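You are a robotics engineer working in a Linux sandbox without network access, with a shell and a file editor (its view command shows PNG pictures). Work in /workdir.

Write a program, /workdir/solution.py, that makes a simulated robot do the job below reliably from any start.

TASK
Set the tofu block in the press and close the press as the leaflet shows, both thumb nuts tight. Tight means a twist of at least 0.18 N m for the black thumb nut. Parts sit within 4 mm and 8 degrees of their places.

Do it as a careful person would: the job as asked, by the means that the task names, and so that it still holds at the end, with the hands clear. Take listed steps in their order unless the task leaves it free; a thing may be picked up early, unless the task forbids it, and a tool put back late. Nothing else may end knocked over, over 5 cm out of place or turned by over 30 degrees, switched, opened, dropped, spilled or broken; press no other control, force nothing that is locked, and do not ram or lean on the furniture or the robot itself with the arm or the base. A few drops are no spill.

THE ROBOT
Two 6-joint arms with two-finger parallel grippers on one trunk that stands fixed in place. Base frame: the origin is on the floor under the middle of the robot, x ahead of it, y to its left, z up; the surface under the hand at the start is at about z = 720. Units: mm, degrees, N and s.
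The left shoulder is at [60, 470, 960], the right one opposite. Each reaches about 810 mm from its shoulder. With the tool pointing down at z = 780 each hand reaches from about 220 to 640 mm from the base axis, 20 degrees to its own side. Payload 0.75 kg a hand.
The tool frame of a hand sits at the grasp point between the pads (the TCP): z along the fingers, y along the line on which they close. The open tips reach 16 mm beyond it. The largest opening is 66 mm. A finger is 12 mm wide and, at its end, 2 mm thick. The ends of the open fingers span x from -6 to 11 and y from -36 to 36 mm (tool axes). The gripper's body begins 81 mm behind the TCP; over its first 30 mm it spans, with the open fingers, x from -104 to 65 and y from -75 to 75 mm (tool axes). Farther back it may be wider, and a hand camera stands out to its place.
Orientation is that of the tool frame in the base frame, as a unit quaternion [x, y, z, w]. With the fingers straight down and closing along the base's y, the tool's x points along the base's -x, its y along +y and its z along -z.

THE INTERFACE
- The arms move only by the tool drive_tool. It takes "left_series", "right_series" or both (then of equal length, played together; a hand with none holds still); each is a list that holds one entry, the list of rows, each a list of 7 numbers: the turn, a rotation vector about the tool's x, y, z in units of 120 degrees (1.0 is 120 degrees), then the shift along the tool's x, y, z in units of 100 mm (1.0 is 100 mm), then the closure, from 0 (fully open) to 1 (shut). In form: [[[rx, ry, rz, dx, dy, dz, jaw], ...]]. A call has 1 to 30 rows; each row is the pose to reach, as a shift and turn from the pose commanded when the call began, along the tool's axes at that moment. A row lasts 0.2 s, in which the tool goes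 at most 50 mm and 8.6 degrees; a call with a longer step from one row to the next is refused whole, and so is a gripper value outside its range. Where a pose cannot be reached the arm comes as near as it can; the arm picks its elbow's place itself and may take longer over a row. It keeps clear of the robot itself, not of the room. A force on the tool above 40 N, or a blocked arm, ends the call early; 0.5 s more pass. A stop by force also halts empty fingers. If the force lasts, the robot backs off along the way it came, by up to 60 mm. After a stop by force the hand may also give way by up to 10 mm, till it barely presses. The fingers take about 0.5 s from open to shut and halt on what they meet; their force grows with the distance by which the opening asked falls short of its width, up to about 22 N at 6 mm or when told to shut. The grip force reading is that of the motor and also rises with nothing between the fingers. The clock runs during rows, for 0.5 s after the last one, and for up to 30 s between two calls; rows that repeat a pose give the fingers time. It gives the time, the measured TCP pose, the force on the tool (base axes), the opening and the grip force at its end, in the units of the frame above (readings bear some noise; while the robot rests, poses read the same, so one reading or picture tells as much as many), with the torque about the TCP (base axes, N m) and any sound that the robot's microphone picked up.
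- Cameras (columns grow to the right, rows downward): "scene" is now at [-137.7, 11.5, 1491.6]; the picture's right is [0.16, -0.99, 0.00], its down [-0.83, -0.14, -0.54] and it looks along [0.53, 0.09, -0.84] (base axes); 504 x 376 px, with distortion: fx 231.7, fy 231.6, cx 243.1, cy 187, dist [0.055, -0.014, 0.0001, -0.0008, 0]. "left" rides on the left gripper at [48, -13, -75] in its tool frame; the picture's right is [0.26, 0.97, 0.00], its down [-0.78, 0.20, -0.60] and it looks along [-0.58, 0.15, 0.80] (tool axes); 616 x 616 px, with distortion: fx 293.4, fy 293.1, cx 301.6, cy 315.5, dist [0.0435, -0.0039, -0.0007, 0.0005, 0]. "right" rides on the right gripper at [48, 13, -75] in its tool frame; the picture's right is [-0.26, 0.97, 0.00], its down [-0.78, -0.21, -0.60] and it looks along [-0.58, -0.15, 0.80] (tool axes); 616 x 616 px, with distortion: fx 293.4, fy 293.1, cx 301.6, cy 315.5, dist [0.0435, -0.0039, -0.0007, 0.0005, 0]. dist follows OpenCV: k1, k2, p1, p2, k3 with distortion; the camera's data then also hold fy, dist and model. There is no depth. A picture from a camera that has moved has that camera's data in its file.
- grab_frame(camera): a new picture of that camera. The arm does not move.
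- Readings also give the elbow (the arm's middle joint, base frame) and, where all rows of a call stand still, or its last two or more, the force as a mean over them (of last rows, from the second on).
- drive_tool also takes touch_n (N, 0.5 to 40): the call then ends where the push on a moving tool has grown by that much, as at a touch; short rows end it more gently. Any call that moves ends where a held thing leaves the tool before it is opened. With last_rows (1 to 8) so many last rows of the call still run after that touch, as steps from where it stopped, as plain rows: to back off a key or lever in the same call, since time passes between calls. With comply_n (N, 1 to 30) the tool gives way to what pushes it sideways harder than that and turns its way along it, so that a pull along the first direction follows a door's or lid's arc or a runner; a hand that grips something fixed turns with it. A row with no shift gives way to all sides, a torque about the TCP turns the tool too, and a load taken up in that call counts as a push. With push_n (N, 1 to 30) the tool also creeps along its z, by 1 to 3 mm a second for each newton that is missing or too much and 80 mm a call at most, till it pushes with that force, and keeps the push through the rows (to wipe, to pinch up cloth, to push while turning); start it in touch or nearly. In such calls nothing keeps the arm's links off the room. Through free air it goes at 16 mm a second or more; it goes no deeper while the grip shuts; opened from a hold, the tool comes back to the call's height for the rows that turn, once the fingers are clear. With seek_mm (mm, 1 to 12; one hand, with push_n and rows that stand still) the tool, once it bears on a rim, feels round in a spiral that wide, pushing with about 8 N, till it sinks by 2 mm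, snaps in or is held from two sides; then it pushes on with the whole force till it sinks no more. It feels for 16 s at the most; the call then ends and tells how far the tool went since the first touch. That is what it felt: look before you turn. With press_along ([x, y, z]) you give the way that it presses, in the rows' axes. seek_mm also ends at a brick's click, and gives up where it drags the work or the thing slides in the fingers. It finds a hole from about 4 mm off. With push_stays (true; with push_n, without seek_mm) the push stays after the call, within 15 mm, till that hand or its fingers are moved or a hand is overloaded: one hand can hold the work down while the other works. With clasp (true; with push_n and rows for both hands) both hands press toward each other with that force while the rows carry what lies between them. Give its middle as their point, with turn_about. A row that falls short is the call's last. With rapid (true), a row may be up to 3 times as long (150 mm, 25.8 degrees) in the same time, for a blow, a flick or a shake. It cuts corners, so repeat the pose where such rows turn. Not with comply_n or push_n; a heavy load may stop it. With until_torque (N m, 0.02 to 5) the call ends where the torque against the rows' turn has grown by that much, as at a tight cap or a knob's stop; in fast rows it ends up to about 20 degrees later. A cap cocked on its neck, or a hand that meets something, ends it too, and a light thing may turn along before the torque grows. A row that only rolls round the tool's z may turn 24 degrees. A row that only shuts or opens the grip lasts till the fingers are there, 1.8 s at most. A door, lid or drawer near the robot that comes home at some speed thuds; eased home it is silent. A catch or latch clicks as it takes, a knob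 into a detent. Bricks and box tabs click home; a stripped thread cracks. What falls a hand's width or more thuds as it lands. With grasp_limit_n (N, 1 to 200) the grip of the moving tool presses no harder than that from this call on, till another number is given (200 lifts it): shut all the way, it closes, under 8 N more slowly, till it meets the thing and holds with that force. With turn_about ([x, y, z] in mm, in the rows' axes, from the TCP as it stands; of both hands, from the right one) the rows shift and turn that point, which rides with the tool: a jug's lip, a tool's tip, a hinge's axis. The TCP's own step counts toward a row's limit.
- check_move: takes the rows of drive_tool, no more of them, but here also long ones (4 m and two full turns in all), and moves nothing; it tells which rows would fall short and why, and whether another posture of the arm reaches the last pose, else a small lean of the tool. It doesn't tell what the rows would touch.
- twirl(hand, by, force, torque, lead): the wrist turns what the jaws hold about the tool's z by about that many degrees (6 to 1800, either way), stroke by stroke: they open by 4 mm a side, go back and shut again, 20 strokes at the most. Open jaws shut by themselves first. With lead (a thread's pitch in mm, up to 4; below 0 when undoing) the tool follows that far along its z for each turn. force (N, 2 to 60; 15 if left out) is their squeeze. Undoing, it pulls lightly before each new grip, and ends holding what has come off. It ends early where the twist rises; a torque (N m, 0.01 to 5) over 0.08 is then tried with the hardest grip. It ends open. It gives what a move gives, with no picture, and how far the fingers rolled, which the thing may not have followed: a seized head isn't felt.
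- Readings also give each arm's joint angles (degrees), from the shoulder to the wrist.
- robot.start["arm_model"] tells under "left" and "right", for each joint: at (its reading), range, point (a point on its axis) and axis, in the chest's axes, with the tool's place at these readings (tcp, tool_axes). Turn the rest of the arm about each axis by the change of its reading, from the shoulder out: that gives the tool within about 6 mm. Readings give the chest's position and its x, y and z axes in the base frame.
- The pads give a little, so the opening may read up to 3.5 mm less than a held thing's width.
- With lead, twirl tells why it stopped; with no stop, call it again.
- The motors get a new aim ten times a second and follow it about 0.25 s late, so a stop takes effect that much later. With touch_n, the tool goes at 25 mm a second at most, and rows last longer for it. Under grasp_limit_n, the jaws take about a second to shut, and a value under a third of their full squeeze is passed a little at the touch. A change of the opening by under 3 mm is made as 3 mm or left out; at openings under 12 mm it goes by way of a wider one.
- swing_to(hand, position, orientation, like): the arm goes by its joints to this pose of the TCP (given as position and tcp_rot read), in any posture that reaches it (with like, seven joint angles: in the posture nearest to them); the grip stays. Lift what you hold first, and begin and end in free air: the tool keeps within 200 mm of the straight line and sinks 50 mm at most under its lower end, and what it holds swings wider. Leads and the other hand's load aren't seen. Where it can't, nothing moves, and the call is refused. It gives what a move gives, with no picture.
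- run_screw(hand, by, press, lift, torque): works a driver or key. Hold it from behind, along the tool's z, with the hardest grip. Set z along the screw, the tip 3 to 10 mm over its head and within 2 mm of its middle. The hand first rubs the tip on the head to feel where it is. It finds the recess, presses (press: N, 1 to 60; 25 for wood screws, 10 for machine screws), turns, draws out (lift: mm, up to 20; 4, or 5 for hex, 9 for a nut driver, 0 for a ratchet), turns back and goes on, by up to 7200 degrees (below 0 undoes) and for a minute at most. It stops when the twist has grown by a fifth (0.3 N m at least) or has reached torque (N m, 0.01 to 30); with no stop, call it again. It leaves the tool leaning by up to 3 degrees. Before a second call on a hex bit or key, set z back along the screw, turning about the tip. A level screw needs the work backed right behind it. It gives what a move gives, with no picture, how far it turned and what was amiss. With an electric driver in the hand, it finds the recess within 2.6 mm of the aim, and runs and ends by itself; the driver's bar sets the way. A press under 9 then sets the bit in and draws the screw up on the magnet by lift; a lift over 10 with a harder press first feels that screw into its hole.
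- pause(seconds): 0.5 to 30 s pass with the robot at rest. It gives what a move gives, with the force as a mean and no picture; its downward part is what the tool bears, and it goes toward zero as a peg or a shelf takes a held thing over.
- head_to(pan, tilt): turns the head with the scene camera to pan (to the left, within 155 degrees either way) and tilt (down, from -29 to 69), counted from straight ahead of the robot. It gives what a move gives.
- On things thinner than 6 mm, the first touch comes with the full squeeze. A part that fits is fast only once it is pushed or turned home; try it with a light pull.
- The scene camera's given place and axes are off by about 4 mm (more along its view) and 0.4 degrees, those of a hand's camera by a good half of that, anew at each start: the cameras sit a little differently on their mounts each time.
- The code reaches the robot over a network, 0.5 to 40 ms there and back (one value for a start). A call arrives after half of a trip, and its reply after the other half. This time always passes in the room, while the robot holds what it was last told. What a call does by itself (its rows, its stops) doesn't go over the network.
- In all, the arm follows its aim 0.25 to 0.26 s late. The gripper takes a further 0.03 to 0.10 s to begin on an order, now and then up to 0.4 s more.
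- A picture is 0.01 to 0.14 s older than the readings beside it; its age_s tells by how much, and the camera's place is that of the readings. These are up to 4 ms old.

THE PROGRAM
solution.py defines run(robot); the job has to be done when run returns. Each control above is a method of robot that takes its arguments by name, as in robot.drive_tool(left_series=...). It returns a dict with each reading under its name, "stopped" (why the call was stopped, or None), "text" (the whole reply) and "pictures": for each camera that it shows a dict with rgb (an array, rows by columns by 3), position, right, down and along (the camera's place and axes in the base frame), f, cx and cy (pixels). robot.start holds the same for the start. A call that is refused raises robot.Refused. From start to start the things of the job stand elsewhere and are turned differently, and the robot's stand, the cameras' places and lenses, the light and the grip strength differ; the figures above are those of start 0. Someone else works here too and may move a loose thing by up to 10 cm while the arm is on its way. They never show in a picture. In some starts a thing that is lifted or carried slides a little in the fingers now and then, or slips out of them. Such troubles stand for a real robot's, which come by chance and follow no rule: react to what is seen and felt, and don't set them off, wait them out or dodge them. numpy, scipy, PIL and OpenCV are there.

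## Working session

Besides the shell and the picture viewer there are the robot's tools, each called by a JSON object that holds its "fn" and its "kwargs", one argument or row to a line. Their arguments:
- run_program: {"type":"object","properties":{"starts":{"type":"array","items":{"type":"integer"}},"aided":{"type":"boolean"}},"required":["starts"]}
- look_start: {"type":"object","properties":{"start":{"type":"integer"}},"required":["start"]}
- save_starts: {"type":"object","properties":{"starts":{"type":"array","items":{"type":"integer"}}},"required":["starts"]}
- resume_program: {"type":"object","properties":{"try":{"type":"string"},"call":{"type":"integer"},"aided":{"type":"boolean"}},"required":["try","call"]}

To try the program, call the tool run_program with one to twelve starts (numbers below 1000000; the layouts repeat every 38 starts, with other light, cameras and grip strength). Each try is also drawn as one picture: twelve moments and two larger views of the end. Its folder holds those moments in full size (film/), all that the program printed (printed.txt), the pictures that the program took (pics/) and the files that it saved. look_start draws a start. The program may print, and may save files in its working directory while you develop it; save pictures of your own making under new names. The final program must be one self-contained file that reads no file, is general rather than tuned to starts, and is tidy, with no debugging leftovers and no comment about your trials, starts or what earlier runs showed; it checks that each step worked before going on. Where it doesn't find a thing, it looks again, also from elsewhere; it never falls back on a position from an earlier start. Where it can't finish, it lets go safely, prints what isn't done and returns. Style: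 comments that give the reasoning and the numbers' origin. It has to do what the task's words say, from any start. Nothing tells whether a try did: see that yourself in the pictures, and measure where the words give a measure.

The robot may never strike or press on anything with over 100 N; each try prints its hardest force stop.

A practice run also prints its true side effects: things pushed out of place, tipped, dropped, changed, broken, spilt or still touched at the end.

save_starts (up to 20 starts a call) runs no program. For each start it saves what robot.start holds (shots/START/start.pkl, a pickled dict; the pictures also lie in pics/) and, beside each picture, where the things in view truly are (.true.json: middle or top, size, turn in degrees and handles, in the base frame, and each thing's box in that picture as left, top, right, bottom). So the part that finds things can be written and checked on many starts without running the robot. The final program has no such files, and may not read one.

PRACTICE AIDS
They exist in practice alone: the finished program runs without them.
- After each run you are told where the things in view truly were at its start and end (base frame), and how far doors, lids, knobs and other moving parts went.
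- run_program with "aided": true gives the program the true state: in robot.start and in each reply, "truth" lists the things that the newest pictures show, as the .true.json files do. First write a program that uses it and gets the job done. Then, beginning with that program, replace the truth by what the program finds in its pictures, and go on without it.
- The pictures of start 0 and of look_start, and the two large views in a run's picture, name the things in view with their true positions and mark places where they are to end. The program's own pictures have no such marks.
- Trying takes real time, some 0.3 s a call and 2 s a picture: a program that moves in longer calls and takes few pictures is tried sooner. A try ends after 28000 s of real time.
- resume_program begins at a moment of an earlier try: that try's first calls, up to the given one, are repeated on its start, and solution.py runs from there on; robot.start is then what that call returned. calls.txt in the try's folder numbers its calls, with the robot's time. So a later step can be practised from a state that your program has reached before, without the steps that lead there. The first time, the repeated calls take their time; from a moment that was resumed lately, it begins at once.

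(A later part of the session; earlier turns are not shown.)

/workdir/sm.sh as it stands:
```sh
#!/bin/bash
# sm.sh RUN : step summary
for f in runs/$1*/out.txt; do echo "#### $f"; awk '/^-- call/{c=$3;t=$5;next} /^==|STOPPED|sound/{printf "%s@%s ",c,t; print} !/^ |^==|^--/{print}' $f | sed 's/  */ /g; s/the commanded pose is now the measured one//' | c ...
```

```bash
cd /workdir; cat src/f_plan.py src/g_move.py
```

```text
# ---------------------------------------------------------------- how to hold things, and where

REACH = 592                                                 # of the wrist; it leaves the elbow 25 degrees of bend
TIP = np.array([2.0, 0, 15.75])                             # the middle between the fingertips

# Per kind: the least opening that shows it held, the opening before and after, and the grip.
# Tofu keeps a dent from 7 N on, so it is squeezed by some 10 mm only. The base is pinched
# aslant, so a hard grip would tip it.
HOLD = {'base': (2, 26, (0, 6)), 'basket': (1, 22, (0, 200)), 'tofu': (43, 66, (44, 8.5, True)), 'plate': (12, 36, (0, 200)),
        'bar': (26, 50, (0, 200)), 'collar': (21, 42, (0, 200)), 'nut': (27, 52, (0, 200))}

# Height of each part's underside in the closed press: floor 7, basket's bottom 4, tofu 36,
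# plate with rib 28, bar 12, collar 10. Then the height at which it first meets what guides it.
SEATS = {'basket': (7, 13), 'tofu': (11, 53), 'plate': (47, 53), 'bar': (75, POST_TOP), 'collar': (87, POST_TOP), 'nut': (97, POST_TOP)}

RESTS = rests_shape()
Route = namedtuple('Route', 'cost arm grip end')


@cache
def grips(kind):
    """Tool poses in a thing's frame, each with its cost, the cheapest first. The fingers may lean
    about the line on which they close, since the pads stay flat, best so that the camera comes to
    look from above. Leaning across that line is a last resort."""
    leans, slants = (0, 6, -6, 12, -12, 18, -18, 24, -24, 30, -30), (0, 6, -6)
    if kind == 'base':                                      # by the middle of a long rim, leaning clear of the posts
        spots = [((x, 56 * k, 9), a, k * (1 if a else -1) * slant, abs(x) / 3 + slant)
                 for x in (0, 12, -12) for k in (1, -1) for a in (0, 180) for slant in (12, 18, 24, 30)]
        leans, slants = (0, 6, -6), (0,)
    elif kind == 'basket':                                  # by a long wall, with most of it before the camera
        spots = [((32 * k, 31.5 * j, 27), 90 - 90 * k, 0, 0) for k in (1, -1) for j in (1, -1)]
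    elif kind == 'bar':
        spots = [((x, 0, z), a, 0, abs(x) / 2.5 + 2 * z + 4) for x in (0, 12, -12, 24, -24) for z in (-2, 4) for a in (0, 180)]
    elif kind in ('tofu', 'plate'):                         # the tofu's fingers come to stand in the basket's slots
        spots = [((0, 0, 15 if kind == 'tofu' else 10), a, 0, 0) for a in (0, 180)]
    else:                                                   # a nut where it is narrowest to the touch
        spots = [((0, 0, 6 if kind == 'nut' else 3.5), a, 0, 0) for a in range(0, 360, 60 if kind == 'nut' else 15)]
        slants = (0,)
    tip = TIP * [0, 1, 1] if kind == 'nut' else TIP         # a nut has to lie on the wrist's axis
    found = [(cost + abs(lean) + 0.35 * lean + 5 * abs(more),
              pose(point, turn('z', azimuth) @ turn('x', slant + more) @ turn('y', -lean) @ DOWN) @ pose(-tip))
             for point, azimuth, slant, cost in spots for lean in leans for more in slants]
    return sorted(found, key=lambda pair: pair[0])


def alike(thing, T):
    """The poses in which a thing looks as it does at T."""
    return [T @ flat(0, 0, 0, yaw) for yaw in range(0, 360, 15 if thing.period < 180 else 180)]


class Planner(World):
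    """Chooses the arm, the grip and the places for each move."""

    def seat(self, thing, post=0):
        """Where a part belongs, with the base where it is now."""
        return self.where(self.base) @ pose((post * POST_X, 0, SEATS[thing.kind][0]))

    def loose(self):
        return [thing for thing in self.known() if thing.parent is None and thing not in (self.base, self.board)]

    def obstacles(self, but):
        return [(thing.shape, self.where(thing) if thing.post is None else self.seat(thing, thing.post))
                for thing in self.known() if thing is not but and thing is not self.board]

    def strain(self, arm, T, thing, obstacles):
        """Cost of having the open hand at T: for a stretched arm, a wrist near its stops, little room."""
        long, q = stretch(arm.side, T), backward(arm.side, T)
        if not 230 < long < REACH or abs(q[5]) > 158 or not 18 < q[4] < 120 or abs(q[3]) > 75:
            return np.inf
        hand = hand_shape(HOLD[thing.kind][1])
        board = self.where(self.board)
        room = min(gap(hand, T, *other) for other in obstacles + [(RESTS, board)])
        points = apply(inv(board) @ T, hand.cloud)
        room = min(room, np.min(205 + 0.25 * points[:, 2] - points[:, 1]))      # the leaflet leans back behind the board
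        under = np.where(np.all(np.abs(points[:, :2]) < [342, 167], axis=1), BOARD_TOP - TABLE, 0)
        if room < 1 or np.any(points[:, 2] < under + 0.4):
            return np.inf
        return 3 * max(0, 10 - room) + 15 * max(0, 2.5 - room) + max(0, long - 575) / 3 + max(0, abs(q[5]) - 100) / 10

    def route(self, thing, start, goal, upright=False, obstacles=None):
        """The best arm, grip and goal pose to take a thing from start to goal, with the cost; or None."""
        obstacles, best = self.obstacles(thing) if obstacles is None else obstacles, None
        goals = [goal] if thing is self.base else alike(thing, goal)

        def strain(arm, T, G):                              # a hand that holds the base must clear what stands on it
            riding = [(part.shape, T @ part.T) for part in self.known() if part.parent is thing]
            return self.strain(arm, T @ G, thing, obstacles + riding + [(thing.shape, T)] * (thing is self.base))

        for arm in self.arms:
            if max(np.linalg.norm(T[:2, 3] - SHOULDER[arm.side][:2]) for T in (start, goal)) > 780:
                continue
            for cost, G in grips(thing.kind):
                if best and cost >= best.cost or upright and cost > 0:
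                    break
                ends = sorted((end for end in goals if stretch(arm.side, end @ G) < REACH),
                              key=lambda end: abs(backward(arm.side, end @ G)[5]))
                cost += strain(arm, start, G) if ends else np.inf
                for end in ends[:12:1 + len(ends) // 8]:
                    if cost >= (best.cost if best else np.inf):
                        break
                    total = cost + strain(arm, end, G)
                    if total < (best.cost if best else np.inf):
                        best = Route(total, arm, G, end)
        return best

    def stopover(self, thing, goal, reserved=()):
        """A route to another, free place from which the goal (if any) can be reached in one go.
        The reserved shapes are kept clear, too."""
        board, start = self.where(self.board), self.where(thing)
        if not self.route(thing, start, start):
            return None
        narrow = thing.shape.high[1]
        radius = np.linalg.norm(thing.shape.high[:2]) if thing.period > 60 else narrow
        margin = min(radius, narrow + 20) + 6
        places = apply(board, level(grid(span(340 - margin, 12), span(165 - margin, 12)), 9))
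        taken = self.obstacles(thing) + list(reserved) + [(RESTS, board)]
        room = np.min([np.linalg.norm(np.maximum(np.abs(apply(inv(T), places) - (s.low + s.high) / 2) - (s.high - s.low) / 2, 0)[:, :2], axis=1)
                       for s, T in taken], axis=0)

        def beyond(points, arm):
            return np.maximum(np.linalg.norm(points[..., :2] - SHOULDER[arm.side][:2], axis=-1) - 565, 0)

        far = np.linalg.norm(places - start[:3, 3], axis=1)
        cost = np.min([beyond(places, arm) + beyond(start[:3, 3], arm) for arm in self.arms], axis=0)
        if goal is not None:
            cost += 2 * np.min([beyond(places, arm) + beyond(goal[:3, 3], arm) for arm in self.arms], axis=0)
        cost += 2 * np.maximum(radius + 35 - room, 0) + 0.03 * far + np.where((room > narrow + 8) & (far > 30), 0, np.inf)
        if goal is not None and thing.period < 180 and self.bar.post is not None and thing.parent is None:
            places = np.r_[places, apply(self.seat(self.bar), [(x, 0, 12) for x in (0, 22, -22)])]
            cost = np.r_[cost, [30, 31, 31]]                # both arms reach the middle of the fitted bar
        best = None
        for tried in range(30):
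            k = cost.argmin()
            if cost[k] == np.inf or best and tried > 4:
                break
            cost[np.linalg.norm(places - places[k], axis=1) < 20] = np.inf
            for yaw in (0,) if thing.period < 180 else range(0, 180, 30):
                T = flat(*places[k], yaw_of(start) + yaw)
                if thing.period > 60 and min(gap(thing.shape, T, *other) for other in taken) < 10:
                    continue
                there = self.route(thing, start, T)
                onward = there and (goal is None or self.route(thing, there.end, goal, thing.kind == 'nut', taken[:-1]))
                if onward:
                    there = there._replace(cost=there.cost + (0 if goal is None else onward.cost))
                    best = there if not best or there.cost < best.cost else best
        return best

    def workable(self, T, reach):
        """With the base at T, can upright hands set the tofu and turn both nuts, and can the bar get there?"""
        def within(arm, point):
            return stretch(arm.side, downward(apply(T, point), 0)) < reach

        def far(arm, U):
            return np.linalg.norm(U[:2, 3] - SHOULDER[arm.side][:2])

        return (all(any(within(arm, (x, 0, POST_TOP + 25)) for arm in self.arms) for x in (POST_X, -POST_X))
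                and (self.tofu.post is not None or any(within(arm, (0, 0, 45)) and far(arm, self.where(self.tofu)) < 690 for arm in self.arms))
                and (self.bar.post is not None or any(max(far(arm, T), far(arm, self.where(self.bar))) < reach + 90 for arm in self.arms)))

    def work_place(self):
        """The nearest workable place for the base, as a route, with the loose things that are in the way of it
        and the shapes that the base and the hand take on that way."""
        board, start = self.where(self.board), self.where(self.base)
        fixed = [(RESTS, board)] + [(self.bar.shape, self.where(self.bar))] * (self.bar.parent is None)
        loose = [thing for thing in self.loose() if thing is not self.bar]
        yaw = yaw_of(start) + wrap(yaw_of(board) - yaw_of(start), 180)
        goals = [flat(*place, yaw) for place in apply(board, level(grid(span(235, 8), span(104, 8)), 9))]
        goals = sorted((T for T in goals if self.workable(T, REACH - 9)), key=lambda T: np.linalg.norm(T[:3, 3] - start[:3, 3]))
        best = None
        for goal in goals[:60]:
            way = [flat(*(start[:3, 3] + f * (goal[:3, 3] - start[:3, 3])), yaw_of(start) + f * (yaw - yaw_of(start))) for f in (0.33, 0.67, 1)]
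            if min(gap(self.base.shape, T, *other) for T in way for other in fixed) < 10:
                continue
            route = self.route(self.base, start, goal, obstacles=fixed[1:])
            if route:
                swept = [(self.base.shape, T) for T in way] + [(hand_shape(26), T @ route.grip) for T in [start] + way]
                blocking = [thing for thing in loose if min(gap(thing.shape, self.where(thing), *s) for s in swept) < 9]
                cost = route.cost / 2 + np.linalg.norm(goal[:3, 3] - start[:3, 3]) + 60 * (len(blocking) + (self.tofu in blocking))
                if not best or cost < best[0]:
                    best = (cost, route, blocking, swept)
        return best and best[1:]


# ---------------------------------------------------------------- moving hands and things

SAFE = 900.0                                                # height of the TCP at which a load clears the posts

# How far a load may shift and turn about the fingertips (tool axes): as the fingers shut on it,
# from one picture to the next, and when it slides. The flat pads leave it free in their plane only.
SEIZED, CARRIED, SLID = [1.5, 2, 1.5, 1.5, 3, 4], [0.5, 0.1, 0.5, 0.15, 1, 0.15], [5, 0.5, 5, 1, 10, 1]


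def raised(T, height):
    return pose((0, 0, height)) @ T


def parked(side):
    """Beside the board, out of the head camera's and the other hand's way."""
    return downward((300, 430 if side == 'left' else -430, 1000), 0)


class Hands(Planner):
    """Moves that go by what the cameras have shown."""

    def load(self, arm):
        return next((thing for thing in self.known() if thing.parent is arm), None)

    def slide(self, load, doubt):
        about = inv(load.T) @ pose(TIP)
        rate = slopes(lambda v: to_six(about @ from_six(v) @ inv(about)), np.zeros(6)) * doubt
        self.P[load.slot, load.slot] += rate @ rate.T

    def jostle(self):
        """A touch may have shifted the press, and its parts within their play."""
        self.loosen(self.base, [0.5, 0.5, 0, 0, 0, 0.2])
        for thing in self.known():
            if thing.parent is self.base:
                self.loosen(thing, [0.4, 0.4, 0.3, 0.3, 0.3, 0.3])

    def look(self, arm):
        data, load = self.robot.grab_frame(camera=arm.side)['pictures'][arm.side], self.load(arm)
        self.tofu.shape = tofu_shape(min(56, arm.opening + 1) if load is self.tofu else 56)     # it squashes
        if load:
            self.slide(load, CARRIED)
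        picture = self.observe(arm, data)
        if load and not load.seen:
            self.slide(load, SLID)
            self.stage(picture, arm, load)
            load.seen = self.measure(picture, arm, load, load.shape)
        self.review(picture, arm)

    def joints(self, arm, T, roll=0.0):
        """The readings at which the tool truly is at T."""
        true = backward(arm.side, within_reach(arm.side, T, 599), roll)
        return true - self.joint_error(arm, true - self.joint_error(arm, true))

    def go(self, arm, *poses, step=35.0):
        """Straight from pose to pose."""
        path = [arm.q]
        for T in poses:
            path += arm.line(path[-1], self.joints(arm, T), step)
        arm.follow(path[1:])

    def clear(self, arm, start, goal):
        """Does a hand with its load pass all things on the way between two poses? It strays by up to 7 mm."""
        load = self.load(arm)
        path = arm.line(self.joints(arm, start), self.joints(arm, goal), 15)
        return all(gap(shape, forward(arm.side, q + self.joint_error(arm, q)) @ T, *other) > 14 for q in path
                   for shape, T in ((load.shape, load.T), (hand_shape(round(arm.opening)), np.eye(4)))
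                   for other in self.obstacles(load) + [(RESTS, self.where(self.board))])

    def travel(self, arm, T):
        """Up, over all things and down to T; the other hand makes way first. A load is carried
        no higher than it must be, so that it would not fall far."""
        other = self.arms[arm is self.left]
        if np.linalg.norm(self.tool(other)[:3, 3] - parked(other.side)[:3, 3]) > 60:
            self.park(other)
        now = self.tool(arm)
        if np.linalg.norm(now[:2, 3] - T[:2, 3]) < 15 and np.linalg.norm(rotvec(inv(now) @ T)) < 12:
            return self.go(arm, T)
        for height in [*np.arange(min(now[2, 3], T[2, 3]), SAFE, 20)] * bool(self.load(arm)) + [SAFE]:
            over = [raised(U, max(0, height - U[2, 3])) for U in (now, T)]
            if height == SAFE or self.clear(arm, *over):
                return self.go(arm, *over, T, step=25 if self.load(arm) else 40)

    def park(self, arm):
        now = self.tool(arm)
        self.go(arm, raised(now, max(0, SAFE + 30 - now[2, 3])), parked(arm.side), step=42)

    def sink(self, arm, goal, way=(0, 0, -1), step=3.5):
        """Come in slowly along a line through the goal: such a move ends within about 0.5 mm of the
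        line, which no small correction would. Returns the fingertips' miss: beside the line, and short."""
        def miss():
            off = apply(goal, TIP) - apply(self.tool(arm), TIP)
            return np.linalg.norm(np.cross(off, way)), off @ way

        self.go(arm, pose(-np.array(way) * max(miss()[1] - 2, 7)) @ goal, goal, step=step)
        if miss()[1] > 2 and arm.push < 3.5:                # short, though nothing holds it up
            self.go(arm, pose(np.array(way) * miss()[1] / 2) @ goal, step=step)
        print('   sink', np.round(miss(), 2), arm.push)
        return miss()

    def pick(self, arm, thing, G):
        """Take a thing with the grip G."""
        least, opening, grip = HOLD[thing.kind]
        planned = self.where(thing) @ G
        depth = min(thing.shape.high[2], 19 if thing is self.base else 99) - apply(G, TIP)[2]
        for move, height in ((self.travel, depth + 70), (partial(self.go, step=12), depth + 10)):
            move(arm, self.where(thing) @ G @ pose((0, 0, -height)))
            self.look(arm)
            change = to_six(inv(planned) @ self.where(thing) @ G) if thing.seen else None
            if change is None or np.linalg.norm(change[:3]) > 12 or np.linalg.norm(change[3:]) > 8:
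                raise Setback('the %s is not as it was' % thing.kind)
            if abs(arm.opening - opening) > 3:
                arm.grip(opening)
        goal = self.where(thing) @ G
        for _ in range(2):
            beside, short = self.sink(arm, goal, goal[:3, 2], 5)
            if beside < 2 and short < 3.5:
                break
        if short > 4.5:
            raise Setback('the fingers do not get round the %s' % thing.kind)
        thing.came_from = thing.bound_for = self.where(thing)
        arm.lost = False
        self.put(thing, thing.came_from, [0.1] * 6, arm)
        self.slide(thing, SEIZED)
        arm.grip(*grip)
        print('   gripped', arm.opening, arm.squeeze)
        if not least < arm.opening < least + 10 or arm.squeeze < 3:
            raise Setback('the fingers have missed the %s' % thing.kind)

    def above(self, thing, goal):
        """How far the highest corner of a thing's underside is over its goal."""
        corners = level(rectangle(*thing.shape.high[:2] * (1 if thing.period > 60 else 0.5)), 0)
        return apply(inv(goal) @ self.where(thing), corners)[:, 2].max()

    def watch(self, arm, thing, support):
        """Look at the load and at what it is to be set on."""
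        for _ in range(2):
            self.look(arm)
            if thing.seen and (support is self.board or support.seen):
                return
        missed = support if thing.seen else thing
        missed.sure = False
        raise Setback('the %s is not where it was' % missed.kind)

    def hover(self, arm, thing, support, spot, height):
        """Bring the load to a height plumb over a spot, which is a pose in the support's frame."""
        for _ in range(2):
            self.go(arm, raised(self.where(support) @ spot, height) @ inv(thing.T), step=8)
            self.watch(arm, thing, support)
            if np.linalg.norm(self.offset(thing, support, spot)[:2]) < 3:
                break

    def offset(self, thing, support, spot):
        return (inv(self.where(support) @ spot) @ self.where(thing))[:3, 3]

    def lower(self, arm, thing, support, spot, height):
        self.sink(arm, raised(self.where(support) @ spot, height) @ inv(thing.T))
        self.jostle()
        self.watch(arm, thing, support)
        return self.above(thing, self.where(support) @ spot)

    def bring(self, arm, thing, support, spot, height):
        """Lift the load and carry it to a height over a spot."""
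        thing.bound_for = self.where(support) @ spot
        self.go(arm, raised(self.tool(arm), 30), step=8)
        self.look(arm)
        self.travel(arm, raised(self.where(support) @ spot, height) @ inv(thing.T))
        self.watch(arm, thing, support)

    def place(self, arm, thing, support, spot, entry=0):
        """Set the load on a spot; entry is the height over it at which it has to find its way in.
        The arm is soft, so it presses with a few newtons only where the load catches on an edge."""
        self.bring(arm, thing, support, spot, entry + 30)
        for _ in range(5):
            self.hover(arm, thing, support, spot, entry + 9)
            if entry > 10 and self.lower(arm, thing, support, spot, entry - 9) > entry - 2.5:
                continue
            if self.lower(arm, thing, support, spot, -1.5) < (3.5 if 0 < entry < 10 else 5):
                return self.release(arm, thing, thing.bound_for[2, 3])
        raise Setback('the %s does not go home' % thing.kind)

    def over_base(self, thing):
        return thing is not self.base and np.all(np.abs(self.offset(thing, self.base, np.eye(4))[:2]) < self.base.shape.high[:2])

    def release(self, arm, thing, height):
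        """Let go of the load, which comes to lie about that high, then back off and look at it."""
        T = self.where(thing)
        if not self.over_base(thing):
            self.put(thing, *min(self.resting(thing, T[:3, 3], yaw_of(T)), key=lambda rest: abs(rest[0][2, 3] - height)))
        else:
            self.put(thing, flat(*T[:2, 3], height, yaw_of(T)), [1.2, 1.2, 0.6, 0.5, 0.5, 1.2], self.base)
        thing.sure = False
        arm.grip(max(HOLD[thing.kind][1], min(arm.opening + 10, 66)))
        self.go(arm, self.tool(arm) @ pose((0, 0, -60)), step=15)
        arm.grip(66)
        self.look(arm)

    def put_back(self, arm, thing):
        """Get rid of a load after a setback: where it came from, unless it is no longer held."""
        if arm.lost or arm.opening < HOLD[thing.kind][0] or arm.squeeze < 2:
            below = [T[2, 3] for T in (thing.came_from, thing.bound_for) if np.linalg.norm((T - self.where(thing))[:2, 3]) < 8]
            return self.release(arm, thing, min(below, default=BOARD_TOP + FLOOR * self.over_base(thing)))
        if thing is not self.base and np.linalg.norm(self.where(thing)[:3, 3] - thing.came_from[:3, 3]) > 3:
            self.travel(arm, raised(thing.came_from, 40) @ inv(thing.T))
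            self.sink(arm, thing.came_from @ inv(thing.T), step=5)
        self.release(arm, thing, thing.came_from[2, 3])

    def peer(self, point, yaw=0):
        """Look at a point on the board from near by, with the nearer hand turned that far from its arm."""
        arm = min(self.arms, key=lambda arm: np.linalg.norm(point[:2] - SHOULDER[arm.side][:2]))
        outward = unit(point[:2] - SHOULDER[arm.side][:2])
        yaw += np.degrees(np.arctan2(outward[1], outward[0]))
        for lean in range(0, 46, 5):
            T = downward((*point[:2], BOARD_TOP), yaw, lean * outward) @ pose((0, 0, -185))
            T = raised(T, max(0, SAFE - T[2, 3]))
            if stretch(arm.side, T) < REACH:
                break
        self.travel(arm, T)
        self.look(arm)
```

```bash
cd /workdir; cat src/h_job.py; ./sm.sh 028
```

```text
# ---------------------------------------------------------------- the job

# Places (x, y, z) and headings from which the left hand surveys its half; the right one mirrors them.
SURVEY = ((400, 330, 1000, -90), (400, 130, 1000, -90), (380, 80, 960, -20), (470, 230, 970, 0), (330, 300, 980, 0))

PITCH = 1.25                                                # of the posts' thread (M8)
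SNUG, TIGHT = 0.13, 0.3                                     # N m as read; tight is 0.18, the wrist's friction (0.04) and a margin
STIFFNESS = 0.01                                            # N m by which the twist grows at most with each degree
ROLL = 158                                                  # how far the wrist is rolled either way; its stop is at 174
STEPS, REPEATS = 90, 5                                      # the job takes about 25 steps; how often one setback may recur


class Job(Hands):
    """Does what is due, one step at a time. Each step starts from what the cameras last showed,
    so after a setback the same loop finds the way on."""

    surveyed = False

    def survey(self):
        for arm in self.arms:
            arm.swing(backward(arm.side, parked(arm.side)))
        self.robot.head_to(pan=0, tilt=55)
        self.overview(self.robot.grab_frame(camera='scene')['pictures']['scene'])
        for arm, side in zip(self.arms, (1, -1)):
            calibrated = False
            for x, y, z, yaw in SURVEY:
                self.travel(arm, downward((x, side * y, z), side * yaw))
                calibrated = calibrated or self.calibrate(arm, self.robot.grab_frame(camera=arm.side)['pictures'][arm.side])
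                if calibrated:
                    self.look(arm)
            if not calibrated:
                raise Setback('the %s camera does not show its fingers' % arm.side)
        self.surveyed = True

    def search(self, thing):
        """Look where it was, then with the head, then all over the table, till a hand camera has it."""
        def places():
            for yaw in (0, 70, -70):
                if thing.T is None:
                    for arm in self.arms:
                        self.park(arm)
                    self.overview(self.robot.grab_frame(camera='scene')['pictures']['scene'])
                if thing.T is not None:
                    yield self.where(thing)[:3, 3], yaw
            middle = 450 if self.board.T is None else self.where(self.board)[0, 3]
            for n, y in enumerate((-390, -240, -80, 80, 240, 390)):
                for x in (-90, 90)[::(-1) ** n]:
                    yield np.array([middle + x, y]), 0

        for place, yaw in places():
            self.peer(place, yaw)
            if thing.sure:
                return
        raise Setback('the %s is nowhere to be seen' % thing.kind)

    def set_aside(self, things, goal=None, reserved=()):
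        """Take one of some things to a free place. If they are hemmed in, a neighbour goes first."""
        def room(thing):
            return gap(thing.shape, self.where(thing), things[0].shape, self.where(things[0]))

        others = [thing for thing in self.loose() if thing not in things and thing is not self.bar and room(thing) < 30]
        for thing in things + sorted(others, key=room):
            route = self.stopover(thing, goal if thing in things else None, reserved)
            if route:
                print('== aside', thing.kind, route.arm.side, round(route.cost), route.end[:3, 3].round())
                support = self.base if route.end[2, 3] > BOARD_TOP + 50 else self.board
                spot = inv(self.where(support)) @ route.end
                self.pick(route.arm, thing, route.grip)
                return self.place(route.arm, thing, support, spot)
        raise Setback('no hand gets at the %s' % things[0].kind)

    def pull_up_base(self):
        """Slide the base to where both arms can work on it, once that way is clear."""
        plan = self.work_place()
        if not plan:
            raise Setback('the base cannot be brought within reach')
        route, blocking, swept = plan
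        if blocking:
            return self.set_aside(blocking, reserved=swept)
        print('== base', route.arm.side, round(route.cost), route.end[:3, 3].round())
        self.pick(route.arm, self.base, route.grip)
        self.go(route.arm, raised(route.end, -1.5) @ inv(self.base.T), step=6)
        self.release(route.arm, self.base, BOARD_TOP)

    def seated(self, thing, post):
        """Is a part in its place? A nut is as soon as it is on the tip of its post."""
        off = inv(self.seat(thing, post)) @ self.where(thing)
        return (np.linalg.norm(off[:2, 3]) < 3.3 and abs(off[2, 3]) < (9.5 if thing.kind == 'nut' else 3) and tilt_of(off) < 6
                and (thing.period < 180 or abs(wrap(yaw_of(off), 180)) < 6))

    def install(self, parts):
        """Put the next of some like parts into the press, or find that it is there."""
        posts = [0] if len(parts) == 1 else [k for k in (1, -1) if all(part.post != k for part in parts)]
        parts = [part for part in parts if part.post is None]
        for part in parts:
            for post in posts:
                if self.seated(part, post):
                    print('== seated', part.kind, to_six(inv(self.seat(part, post)) @ self.where(part)).round(1))
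                    part.post = post
                    return self.put(part, self.where(part), [0.3] * 6, self.base)
        pairs = list(zip(sorted(parts, key=lambda part: self.where(part)[1, 3]),
                         sorted(posts, key=lambda post: self.seat(parts[0], post)[1, 3])))
        for part, post in pairs:
            route = self.route(part, self.where(part), self.seat(part, post), part.kind == 'nut')
            if route:
                print('== install', part.kind, route.arm.side, round(route.cost), to_six(route.grip).round())
                spot = inv(self.where(self.base)) @ route.end
                self.pick(route.arm, part, route.grip)
                if part.kind == 'nut':
                    return self.start_nut(route.arm, part, spot, post)
                return self.place(route.arm, part, self.base, spot, SEATS[part.kind][1] - SEATS[part.kind][0])
        self.set_aside([part], self.seat(part, post))

    # -- the nuts

    def start_nut(self, arm, nut, spot, post):
        """The tip of the post goes 2.5 mm into a nut before the thread begins; half a turn then holds it.
        A nut that rests on the tip's edge is hardly higher, but lies beside the axis."""
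        self.bring(arm, nut, self.base, spot, 40)
        for _ in range(7):
            self.hover(arm, nut, self.base, spot, 18)
            if self.lower(arm, nut, self.base, spot, 5) < 8.6 and np.linalg.norm(self.offset(nut, self.base, spot)[:2]) < 1:
                on_axis = flat(*spot[:2, 3], 104.5, yaw_of(inv(self.where(self.base)) @ self.where(nut)))
                self.put(nut, self.where(self.base) @ on_axis, [0.15, 0.15, 0.5, 0.3, 0.3, 2], self.base)
                nut.post = post
                self.turn_nut(arm, nut, ROLL - arm.q[5])
                self.let_go(arm, nut)
                return self.go(arm, raised(self.tool(arm), 60), step=15)
        raise Setback('the nut does not go on its post')

    def turn_nut(self, arm, nut, degrees, **options):
        """Roll the wrist clockwise. That drags the base a little."""
        nut.T = nut.T @ flat(0, 0, -PITCH * degrees / 360, -degrees)
        self.loosen(nut, np.array([0, 0, 0.8, 0.2, 0.2, 15]) * np.sqrt(degrees / 300))
        self.loosen(self.base, np.array([3.5, 3.5, 0, 0, 0, 3]) * np.sqrt(degrees / 300))
        arm.roll(degrees, **options)

    def tighten(self, arm, nut, wanted):
        """A stroke in steps that shrink as the twist grows. The twist counts as it is after a rest,
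        since it fades while the nut creeps on. The stroke ends early where the pads begin to ride
        over the lobes, and after 60 degrees under load, since the base might be turning along."""
        degrees, loaded, opening = 4, 0, arm.opening
        while arm.q[5] + degrees < ROLL and loaded < 60:
            slowly = degrees < 24
            self.turn_nut(arm, nut, degrees, **({'step': 6, 'rest': 4} if slowly else {}))
            print('   twist', round(degrees), round(arm.twist, 2), round(arm.aim[5] - arm.q[5], 2), arm.push, arm.opening)
            nut.twist, riding = arm.twist * slowly, arm.opening > opening + 0.9
            if riding and nut.twist > 0.8 * TIGHT:          # a weak grip can give no more, and that is enough
                nut.twist = max(nut.twist, TIGHT)
            if nut.twist >= wanted or (riding and slowly):
                break
            loaded += degrees * (arm.twist > 0.17)
            degrees = 24 if arm.twist < 0.08 else np.clip((wanted + 0.04 - arm.twist) / STIFFNESS, 4, 20)

    def let_go(self, arm, nut):
        """Stop pressing, open, and roll back till the camera faces the press."""
        arm.follow([arm.q])
        arm.grip(HOLD['nut'][1])
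        arm.roll(-arm.q[5])
        self.check_nut(arm, nut)

    def check_nut(self, arm, nut):
        self.jostle()
        for _ in range(2):
            self.look(arm)
            if nut.seen:
                print('   nut', to_six(nut.T).round(1), to_six(self.where(self.base))[[0, 1, 5]].round(1))
                return
        nut.sure = self.base.sure = False
        raise Setback('the nut is not where it was')

    def screw(self, nut, height=0, twist=np.inf):
        """Run a nut down to a height, or else till it holds a twist, in strokes of the wrist."""
        def over(roll):
            T = downward(apply(self.where(nut), (0, 0, 6 + TIP[2])), 0)
            return T @ flat(0, 0, 0, roll - self.joints(arm, T)[5])

        arm = min(self.arms, key=lambda arm: np.linalg.norm(self.where(nut)[:2, 3] - SHOULDER[arm.side][:2]))
        print('== screw', nut.post, height, twist, arm.side)
        self.travel(arm, raised(over(0), 45))
        arm.grip(HOLD['nut'][1])
        self.check_nut(arm, nut)
        for _ in range(12):
            if nut.T[2, 3] < height + 0.3 or nut.twist >= twist:
                return self.go(arm, raised(self.tool(arm), 60), step=15)
            # Roll back to where the pads meet two dales, and get onto the nut's axis.
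            first = 30 - ROLL if nut.twist < 0.1 else -30
            first += wrap(yaw_of(inv(self.tool(arm)) @ self.where(nut)) + arm.q[5] - first, 60)
            arm.roll(first - arm.q[5])
            for _ in range(3):
                off = apply(inv(self.tool(arm)) @ self.where(nut), (0, 0, 6)) - TIP * [0, 0, 1]
                if np.linalg.norm(off[:2]) < 1.1 and abs(off[2]) < 3:
                    break
                self.sink(arm, over(first))
            arm.grip(0)
            print('   off', off.round(1), arm.opening)
            if abs(arm.opening - 30.5) > 2.2:
                raise Setback('the fingers have missed the nut')
            self.go(arm, raised(self.tool(arm), -4), step=4)        # pressing keeps the base from turning along
            if height:
                self.turn_nut(arm, nut, min(ROLL - arm.q[5], (nut.T[2, 3] - height) / PITCH * 360), until_torque=0.25)
            else:
                self.tighten(arm, nut, twist)
            self.let_go(arm, nut)
        raise Setback('a nut does not get tight')

    # -- the order of things

    def undone(self):
        parts = [self.basket, self.tofu, self.plate, self.bar, *self.collars, *self.nuts]
        return ['the %s is not in its place' % part.kind for part in parts if part.post is None or not part.sure] \
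            + ['a nut is not tight' for nut in self.nuts if nut.twist < TIGHT]

    def step(self):
        """Do the next thing. Returns False when none is left."""
        if not self.surveyed:
            return self.survey()
        for thing in self.things:
            if not thing.sure:
                print('== search', thing.kind)
                return self.search(thing)
        groups = [group for group in ([self.basket], [self.tofu], [self.plate], [self.bar], self.collars, self.nuts)
                  if any(part.post is None for part in group)]
        if not self.workable(self.where(self.base), REACH - 2 if groups else REACH + 20):
            return self.pull_up_base()
        if groups:
            return self.install(groups[0])
        # One nut alone only tips the bar, and each loads the other. So both are run down to
        # a millimetre or so over their seats, one is made snug, then both are tightened in turn.
        low, high = sorted(self.nuts, key=lambda nut: nut.T[2, 3])
        loose, snug = sorted((high, low), key=lambda nut: nut.twist)
        if snug.twist < SNUG:
            for nut in (low, high):
                if nut.T[2, 3] > 99.2 and not snug.twist:
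                    return self.screw(nut, height=98.5)
            return self.screw(min(self.nuts, key=self.handy), twist=SNUG)
        return loose.twist < TIGHT and self.screw(loose, twist=TIGHT)

    def handy(self, nut):
        return min(np.linalg.norm(self.tool(arm)[:3, 3] - self.where(nut)[:3, 3]) for arm in self.arms)

    def free_hands(self):
        for arm in self.arms:
            if self.load(arm):
                self.put_back(arm, self.load(arm))
            if arm.opening < 62:
                arm.grip(min(arm.opening + 22, 66))
            if self.tool(arm)[2, 3] < SAFE:
                self.go(arm, self.tool(arm) @ pose((0, 0, -60)), step=15)
            arm.grip(66)
        self.jostle()


def run(robot):
    job, setbacks, troubled = Job(robot), Counter(), False
    for _ in range(STEPS):
        try:
            if troubled:
                job.free_hands()
            troubled = False
            if max(setbacks.values(), default=0) >= REPEATS or job.step() is False:
                break
        except (Setback, robot.Refused) as setback:
            print('== SETBACK', setback)
            setbacks[str(setback)] += 1
            troubled = True
    for arm in job.arms:
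        with suppress(Setback, robot.Refused):
            job.park(arm)
    print('; '.join(job.undone()) or 'The press is closed and both nuts are tight.')
#### runs/028_start0/out.txt
27@43.3 == base left 36 [439. 32. 729.]
40@70.4 == install basket left 5 [-34. 32. 43. 180. -0. 0.]
73@109.3 == seated basket [-2.6 0.7 -0.2 0.1 0.1 0.1]
73@109.3 == install tofu left 23 [ 2. 0. 31. 0. 180. 0.]
95@143.9 == seated tofu [ -1.3 1.8 -0.5 0. 0.3 -179.9]
95@143.9 == install plate left 4 [ -2. 0. 26. 180. -0. 0.]
95@143.9 == SETBACK the plate is not where it was
126@187.5 == install plate left 3 [ -2. 0. 26. 180. -0. 0.]
126@187.5 [136] drive_tool STOPPED: stopped in row 7 (left hand): the held thing left the tool; 
126@187.5 == SETBACK the left arm was stopped in row 7 (left hand): the held thing left the tool; 
143@207.7 == install plate left 3 [ -2. 0. 26. 180. -0. 0.]
166@235.2 == seated plate [-2. -0.4 1.3 -0.2 0.2 0.1]
166@235.2 == install bar right 17 [ 7. 0. 12. -0. -162. -0.]
190@274.1 == seated bar [ -2.5 0.1 0.2 -0.6 1. -180. ]
190@274.1 == install collar right 20 [ 2. 0. 19. 0. 180. 0.]
218@311.9 == seated collar [ 1. -0.1 0.1 -0. 0.1 -105. ]
218@311.9 == install collar right 48 [ 5. -8. 16. -76. -132. -20.]
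241@342.1 == seated collar [ -1.1 -0.6 -0. 0.1 0. -135.2]
241@342.1 == install nut right 1 [ 0. 0. 22. 0. 180. 0.]
263@376.0 == install nut left 0 [ 0. 0. 22. 180. -0. 0.]
288@417.5 == screw 1 98.5 inf left
336@493.8 == screw -1 98.5 inf right
402@600.0 == screw -1 0 0.13 right
475@691.1 == screw 1 0 0.3 left
475@691.1 [489] drive_tool STOPPED: stopped in row 4 (left hand): the held thing left the tool; 
475@691.1 == SETBACK the left arm was stopped in row 4 (left hand): the held thing left the tool; 
495@722.5 == screw 1 0 0.3 left
495@722.5 == SETBACK the nut is not where it was
503@731.9 == search base
505@733.5 == screw 1 0 0.3 left
528@762.3 == screw -1 0 0.3 right
The press is closed and both nuts are tight.
#### runs/028_start11/out.txt
27@44.6 == aside nut left 0 [344. 298. 729.]
47@76.4 == aside nut right 7 [ 337. -170. 729.]
73@123.2 == base left 36 [439. 31. 729.]
86@151.0 == install basket left 8 [-34. 32. 43. 180. -0. 0.]
86@151.0 == SETBACK the basket does not go home
128@210.3 == install basket left 8 [ 34. 32. 43. 0. 180. 0.]
148@238.7 == seated basket [-0.9 -0.6 -0.4 0.1 -0.1 0.2]
148@238.7 == install tofu left 26 [ -2. 0. 31. 180. -0. 0.]
169@273.4 == seated tofu [-0.1 -1.1 -1.9 -1.7 -1.5 0.8]
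169@273.4 == install plate left 11 [ -0. 0. 26. -180. 0. 9.]
189@301.7 == seated plate [0.8 0.1 1.1 0.3 0.7 0.1]
189@301.7 == install bar right 18 [ 7. 0. 12. -0. -162. -0.]
213@340.7 == seated bar [ -0.4 0.4 0. 0.1 -0.2 -179.8]
213@340.7 == install collar right 22 [ 2. 0. 19. 0. 180. 0.]
235@371.3 == seated collar [ 0.9 0.6 0.1 -0. 0. -105.2]
235@371.3 == install collar left 23 [ -2. 1. 19. 178. -23. 0.]
235@371.3 == SETBACK the fingers do not get round the collar
252@411.7 == install collar left 23 [ -2. 0. 19. 180. -0. 0.]
252@411.7 == SETBACK the fingers do not get round the collar
272@444.4 == install collar left 23 [ -2. 0. 19. 180. -0. 0.]
272@444.4 == SETBACK the collar is not as it was
280@451.2 == install collar left 23 [ -2. 0. 19. 180. -0. 0.]
280@451.2 == SETBACK the collar is not as it was
288@458.0 == install collar left 23 [ -2. 0. 19. 180. -0. 0.]
288@458.0 == SETBACK the collar is not as it was
296@464.8 == install collar left 23 [ -2. 0. 19. 180. -0. 0.]
296@464.8 == SETBACK the fingers do not get round the collar
314@490.0 == install collar left 23 [ -2. 0. 19. 180. -0. 0.]
314@490.0 == SETBACK the fingers do not get round the collar
330@514.6 == install collar left 23 [ -2. 0. 19. 180. -0. 0.]
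330@514.6 == SETBACK the fingers do not get round the collar
the collar is not in its place; the nut is not in its place; the nut is not in its place; a nut is not tight; a nut is not tight
#### runs/028_start13/out.txt
28@47.0 == install basket left 2 [-34. 32. 43. 180. -0. 0.]
56@82.9 == seated basket [-0.1 -0.6 -0.4 -0.3 0.1 0.5]
56@82.9 == install tofu left 22 [ 2. 0. 31. 0. 180. 0.]
78@120.7 == seated tofu [ 0.1 -0.4 -1.9 -0.8 0. 179.8]
78@120.7 == install plate left 2 [ -2. 0. 26. 180. -0. 0.]
   (x1 more)
97@145.7 == SETBACK the plate is not where it was
118@171.6 == seated plate [-2.7 -1.5 0.9 -0.2 0.2 -0.1]
118@171.6 == install bar left 46 [ -2. 0. 11. -0. -150. -0.]
140@203.5 == search bar
143@212.7 == seated bar [ 0.1 -0.7 -0.2 -0.1 -0.1 -0.1]
143@212.7 == install collar right 31 [ 7. 0. 18. -0. -162. -0.]
170@248.6 == seated collar [ 0.9 0.1 0.1 -0.2 -0. 179.9]
170@248.6 == install collar left 52 [ 0. 8. 17. 114. -114. 24.]
199@289.9 == seated collar [ -1.2 0.9 0.3 -0.1 -0.4 -150.7]
199@289.9 == aside nut right 3 [312. -29. 729.]
221@325.6 == install nut left 0 [ 0. 0. 22. 0. 180. 0.]
244@361.9 == aside nut right 2 [324. -17. 729.]
264@391.9 == install nut left 2 [ 0. 0. 22. 0. 180. 0.]
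285@424.5 == screw -1 98.5 inf left
337@509.0 == screw 1 98.5 inf left
386@588.2 == screw 1 0 0.13 left
464@682.5 == screw -1 0 0.3 left
The press is closed and both nuts are tight.
#### runs/028_start15/out.txt
27@45.5 == install basket left 2 [-34. 32. 43. 180. -0. 0.]
48@75.3 == seated basket [-0.1 -0.4 -0.5 0.1 0.1 0. ]
48@75.3 == install tofu left 22 [ 2. 0. 31. 0. 180. 0.]
69@107.0 == seated tofu [ -0.5 -0.6 -1. 1.6 -0.1 -179.5]
69@107.0 == install plate left 5 [ -2. 0. 26. 180. -0. 0.]
88@132.2 == install plate left 3 [ -2. 0. 26. 180. -0. 0.]
88@132.2 == SETBACK the plate is not where it was
109@158.4 == install plate left 2 [ -2. 0. 26. 180. -0. 0.]
129@180.3 == seated plate [-1.8 -0.4 -0.1 0.2 -0.1 -0. ]
129@180.3 == install bar left 37 [ 5. -0. 13. -176. 0. 37.]
155@211.8 == seated bar [-2.1 -0.3 -0. -0.9 -0. -0.5]
155@211.8 == install collar right 33 [ 0. 8. 17. 114. -114. 24.]
180@252.9 == seated collar [-0. -0.3 -0. -0.1 -0.1 90.4]
180@252.9 == install collar left 20 [ 2. 0. 19. 0. 180. 0.]
203@285.2 == seated collar [ -0.7 -0.7 -0. 0. -0. -60.2]
203@285.2 == install nut left 0 [ 0. 0. 22. 156. 90. 0.]
227@323.8 == install nut left 0 [ 0. 0. 22. 180. -0. 0.]
248@355.3 == screw 1 98.5 inf left
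302@437.9 == screw -1 98.5 inf left
362@532.8 == screw -1 0 0.13 left
409@590.8 == screw 1 0 0.3 left
439@630.9 == screw -1 0 0.3 left
The press is closed and both nuts are tight.
#### runs/028_start26/out.txt
28@46.5 == aside plate left 4 [489. 291. 729.]
48@72.5 == aside collar left 0 [513. 207. 729.]
68@99.6 == base left 60 [416. 97. 729.]
68@99.6 [78] drive_tool STOPPED: stopped in row 5 (left hand): the held thing left the tool; 
68@99.6 == SETBACK the left arm was stopped in row 5 (left hand): the held thing left the tool; 
86@128.1 == base left 49 [416. 97. 729.]
99@150.9 == install basket left 2 [-34. 32. 43. 180. -0. 0.]
118@175.7 == seated basket [-0.5 -0.4 -0.5 0.1 0.1 0. ]
118@175.7 == install tofu left 22 [ 2. 0. 31. 0. 180. 0.]
140@212.0 == seated tofu [ 1.1 0.8 -0.5 0.4 -0.1 179.9]
140@212.0 == install plate left 4 [ 2. 0. 26. 0. 180. 0.]
161@244.5 == seated plate [ 0.9 -0.6 1.2 1. -0.2 179.9]
161@244.5 == install bar right 32 [-22. 0. 11. 174. -0. 47.]
198@291.7 == seated bar [ 1. -1.2 0.7 0.5 0.2 0.1]
198@291.7 == install collar right 25 [ 5. 0. 18. -0. -168. -0.]
225@325.9 == seated collar [ 0.4 -0. 0.4 0. -0.1 179.7]
225@325.9 == install collar left 19 [ -1. -2. 19. 156. 90. 0.]
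248@358.1 == seated collar [ -0.7 -0.3 0.2 -0. -0.1 -45.2]
248@358.1 == aside nut right 25 [415. 72. 817.]
269@389.5 == install nut left 3 [ 0. 0. 22. 156. 90. 0.]
293@427.7 == aside nut right 25 [415. 72. 817.]
315@458.9 == search nut
319@468.0 == install nut left 7 [ 0. 0. 22. 156. 90. 0.]
339@495.0 == screw 1 98.5 inf left
396@580.8 == screw -1 98.5 inf left
455@672.0 == screw -1 0 0.13 left
506@729.6 == screw 1 0 0.3 left
The press is closed and both nuts are tight.
#### runs/028_start3/out.txt
28@44.5 == aside plate left 13 [517. 202. 729.]
52@85.6 == aside collar left 0 [361. 178. 729.]
71@109.8 == base left 52 [442. 30. 729.]
84@133.3 == install basket left 12 [ -32. 32. 43. -180. 0. 9.]
104@160.0 == seated basket [-1. 0.3 -0.4 0.1 -0.1 -0.1]
104@160.0 == install tofu left 25 [ -2. 0. 31. 180. -0. 0.]
125@190.8 == seated tofu [-0.9 -0.1 -0.9 -0. -0.2 -0.1]
125@190.8 == install plate left 6 [ -2. 0. 26. 180. -0. 0.]
146@223.7 == seated plate [-0.5 -0.3 1.2 -0.4 0. 0.3]
146@223.7 == install bar right 17 [ -7. 0. 12. 178. -0. 28.]
168@256.4 == seated bar [ 0.5 0.5 0.4 -0.1 0. 0. ]
168@256.4 == install collar right 20 [ 2. 0. 19. 0. 180. 0.]
190@286.9 == seated collar [ 0.5 0.4 0.2 -0.1 -0. -105.1]
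190@286.9 == install collar left 19 [ 0. 2. 19. 127. -127. -0.]
213@319.6 == seated collar [ -0.2 0.5 0.4 0. 0.1 104.9]
213@319.6 == install nut right 1 [ 0. 0. 22. 0. 180. 0.]
235@352.8 == aside nut right 21 [442. 51. 817.]
254@382.5 == search nut
257@391.7 == install nut left 1 [ 0. 0. 22. 156. 90. 0.]
278@420.3 == screw -1 98.5 inf right
327@500.1 == screw 1 98.5 inf left
377@582.8 == screw 1 0 0.13 left
446@662.9 == screw -1 0 0.3 right
446@662.9 == SETBACK the nut is not where it was
456@677.5 == search base
459@684.5 == search nut
464@696.8 == screw -1 0 0.3 right
477@716.8 == screw 1 0 0.3 left
The press is closed and both nuts are tight.
#### runs/028_start5/out.txt
27@41.5 == aside collar left 0 [355. 174. 729.]
47@68.7 == base left 51 [443. 34. 729.]
60@92.8 == install basket left 6 [-34. -32. 43. 180. -0. 0.]
80@122.5 == seated basket [ -0.2 -0.2 -0.7 0. 0. -179.7]
80@122.5 == install tofu left 26 [ -2. 0. 31. 180. -0. 0.]
80@122.5 [90] drive_tool STOPPED: stopped in row 6 (left hand): the held thing left the tool; 
80@122.5 [90] sound ['heard: thud']
80@122.5 == SETBACK the left arm was stopped in row 6 (left hand): the held thing left the tool; 
97@151.5 == install tofu left 26 [ -2. 0. 31. 180. -0. 0.]
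117@180.6 == seated tofu [-1.8 0.6 -0.9 0.3 0.2 0.2]
117@180.6 == install plate left 20 [ 5. 0. 25. -0. -168. -0.]
117@180.6 [127] drive_tool STOPPED: stopped in row 5 (left hand): the held thing left the tool; 
117@180.6 == SETBACK the left arm was stopped in row 5 (left hand): the held thing left the tool; 
135@211.4 == install plate left 19 [ 5. 0. 25. -0. -168. -0.]
135@211.4 [145] drive_tool STOPPED: stopped in row 8 (left hand): the held thing left the tool; 
135@211.4 [145] sound ['heard: thud']
135@211.4 == SETBACK the left arm was stopped in row 8 (left hand): the held thing left the tool; 
152@231.4 == install plate left 20 [ 7. 0. 24. -0. -162. -0.]
152@231.4 == SETBACK the plate is not where it was
173@262.1 == install plate left 20 [ 7. 0. 24. -0. -162. -0.]
173@262.1 == SETBACK the plate is not where it was
194@292.4 == install plate left 20 [ 7. 0. 24. -0. -162. -0.]
194@292.4 == SETBACK the plate is not where it was
215@321.9 == install plate left 19 [ 5. 0. 25. -0. -168. -0.]
215@321.9 == SETBACK the plate is not where it was
236@352.3 == install plate left 19 [ 5. 0. 25. -0. -168. -0.]
236@352.3 == SETBACK the plate is not where it was
the plate is not in its place; the bar is not in its place; the collar is not in its place; the collar is not in its place; the nut is not in its plac
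#### runs/028_start7/out.txt
27@49.9 == aside collar right 0 [ 361. -137. 729.]
46@77.8 == base left 36 [441. 35. 729.]
60@107.8 == install basket left 11 [-34. 32. 43. 180. -0. 0.]
81@137.3 == seated basket [-0.9 -0.7 -0.5 0.1 -0. 0.2]
81@137.3 == install tofu left 25 [ -2. 0. 31. 180. -0. 0.]
102@169.7 == seated tofu [-0.3 -0.2 -0.5 0.2 0.3 0.1]
102@169.7 == install plate left 6 [ 2. 0. 26. 0. 180. 0.]
125@209.6 == seated plate [ 0.7 -0.2 1.8 -0.2 -0.2 -179.9]
125@209.6 == install bar right 18 [ 7. 0. 12. -0. -162. -0.]
125@209.6 [135] drive_tool STOPPED: stopped in row 5 (right hand): the held thing left the tool; 
125@209.6 == SETBACK the right arm was stopped in row 5 (right hand): the held thing left the tool; 
143@236.7 == install bar right 18 [ 7. 0. 12. -0. -162. -0.]
165@266.5 == seated bar [ 1.4 -0.5 0.8 0.1 0.7 180. ]
165@266.5 == install collar right 21 [ 2. 0. 19. 0. 180. 0.]
186@294.4 == seated collar [ 1.1 0.3 0.3 -0.2 -0.1 -105. ]
186@294.4 == install collar left 38 [ -8. 5. 16. 161. -43. 43.]
214@350.0 == seated collar [ 0. -0.3 0.2 -0.1 -0. -150. ]
214@350.0 == install nut right 2 [ 0. 0. 22. 0. 180. 0.]
236@382.8 == aside nut right 0 [276. -42. 729.]
254@406.6 == install nut left 0 [ 0. 0. 22. 180. -0. 0.]
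277@442.8 == screw -1 98.5 inf right
332@528.9 == screw 1 98.5 inf left
387@619.6 == screw 1 0 0.13 left
467@713.8 == screw -1 0 0.3 right
The press is closed and both nuts are tight.
```

```bash
cd /workdir; awk '/^-- call 152/,/^-- call 194/' runs/028_start5/out.txt | cut -c1-260; ls runs/028_start5
```

```text
-- call 152 t 231.4
== install plate left 20 [   7.    0.   24.   -0. -162.   -0.]
  pic44 [154] l z837 base0.99 boar0.85 plat0.97 bask0.93
  pic45 [157] l z780 base1.00 boar0.92 plat0.98
   sink [1.38 0.68] 1.0
   gripped 15.0 27.2
  pic46 [161] l z782 base0.99 boar0.99 plat0.98 | held [   6.2    0.1   25.    -0.2 -161.6    0.3] rel [ 136.1 -157.4   26.8   20.5    0.4] true [ 136. -157.   28.   21.]
  pic47 [163] l z837 base0.97 boar0.61! plat0.38! | held [   6.2    0.1   25.    -0.2 -161.6    0.3] rel [-0.   0.9 82.5 -0.2  0.2] true [ 0.  1. 83.  0.]
  pic48 [164] l z837 base0.97 boar0.61! plat0.47! | held [   6.2    0.1   25.    -0.2 -161.6    0.3] rel [ 0.   1.  82.2 -0.2  0.2] true [ 0.  1. 83.  0.]
== SETBACK the plate is not where it was
   sink [1.46 0.39] 2.6
  pic49 [170] l z810 base0.99 boar0.86 plat0.95 bask0.90
-- call 173 t 262.1
== install plate left 20 [   7.    0.   24.   -0. -162.   -0.]
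  pic50 [175] l z836 base0.99 boar0.87 plat0.97 bask0.99
  pic51 [178] l z779 base0.99 boar0.93 plat0.99
   sink [ 1.11 -0.43] 0.3
   gripped 15.0 26.9
  pic52 [182] l z782 base0.96 boar1.00 plat0.98 | held [   5.2    0.2   24.3    0.1 -161.4    0.9] rel [ 136.8 -155.3   27.6   20.4    0.7] true [ 136. -155.   29.   20.]
  pic53 [184] l z839 base0.97 boar0.61! plat0.35! | held [   5.2    0.2   24.3    0.1 -161.5    0.9] rel [ 0.2 -0.6 85.1 -0.1  0.1] true [ 0. -1. 86.  0.]
  pic54 [185] l z838 base0.97 boar0.62! plat0.49! | held [   5.2    0.2   24.3    0.1 -161.5    0.9] rel [ 0.3 -0.4 84.3 -0.1  0.1] true [ 0. -1. 85.  0.]
== SETBACK the plate is not where it was
   sink [1.51 0.23] 5.6
  pic55 [191] l z808 base0.99 boar0.85 plat0.97 bask0.94
-- call 194 t 292.4
calls.txt
ck.pkl
film
film.png
log.pkl
out.txt
pics
printed.txt
solution.py
tr.pkl
trace.txt
```

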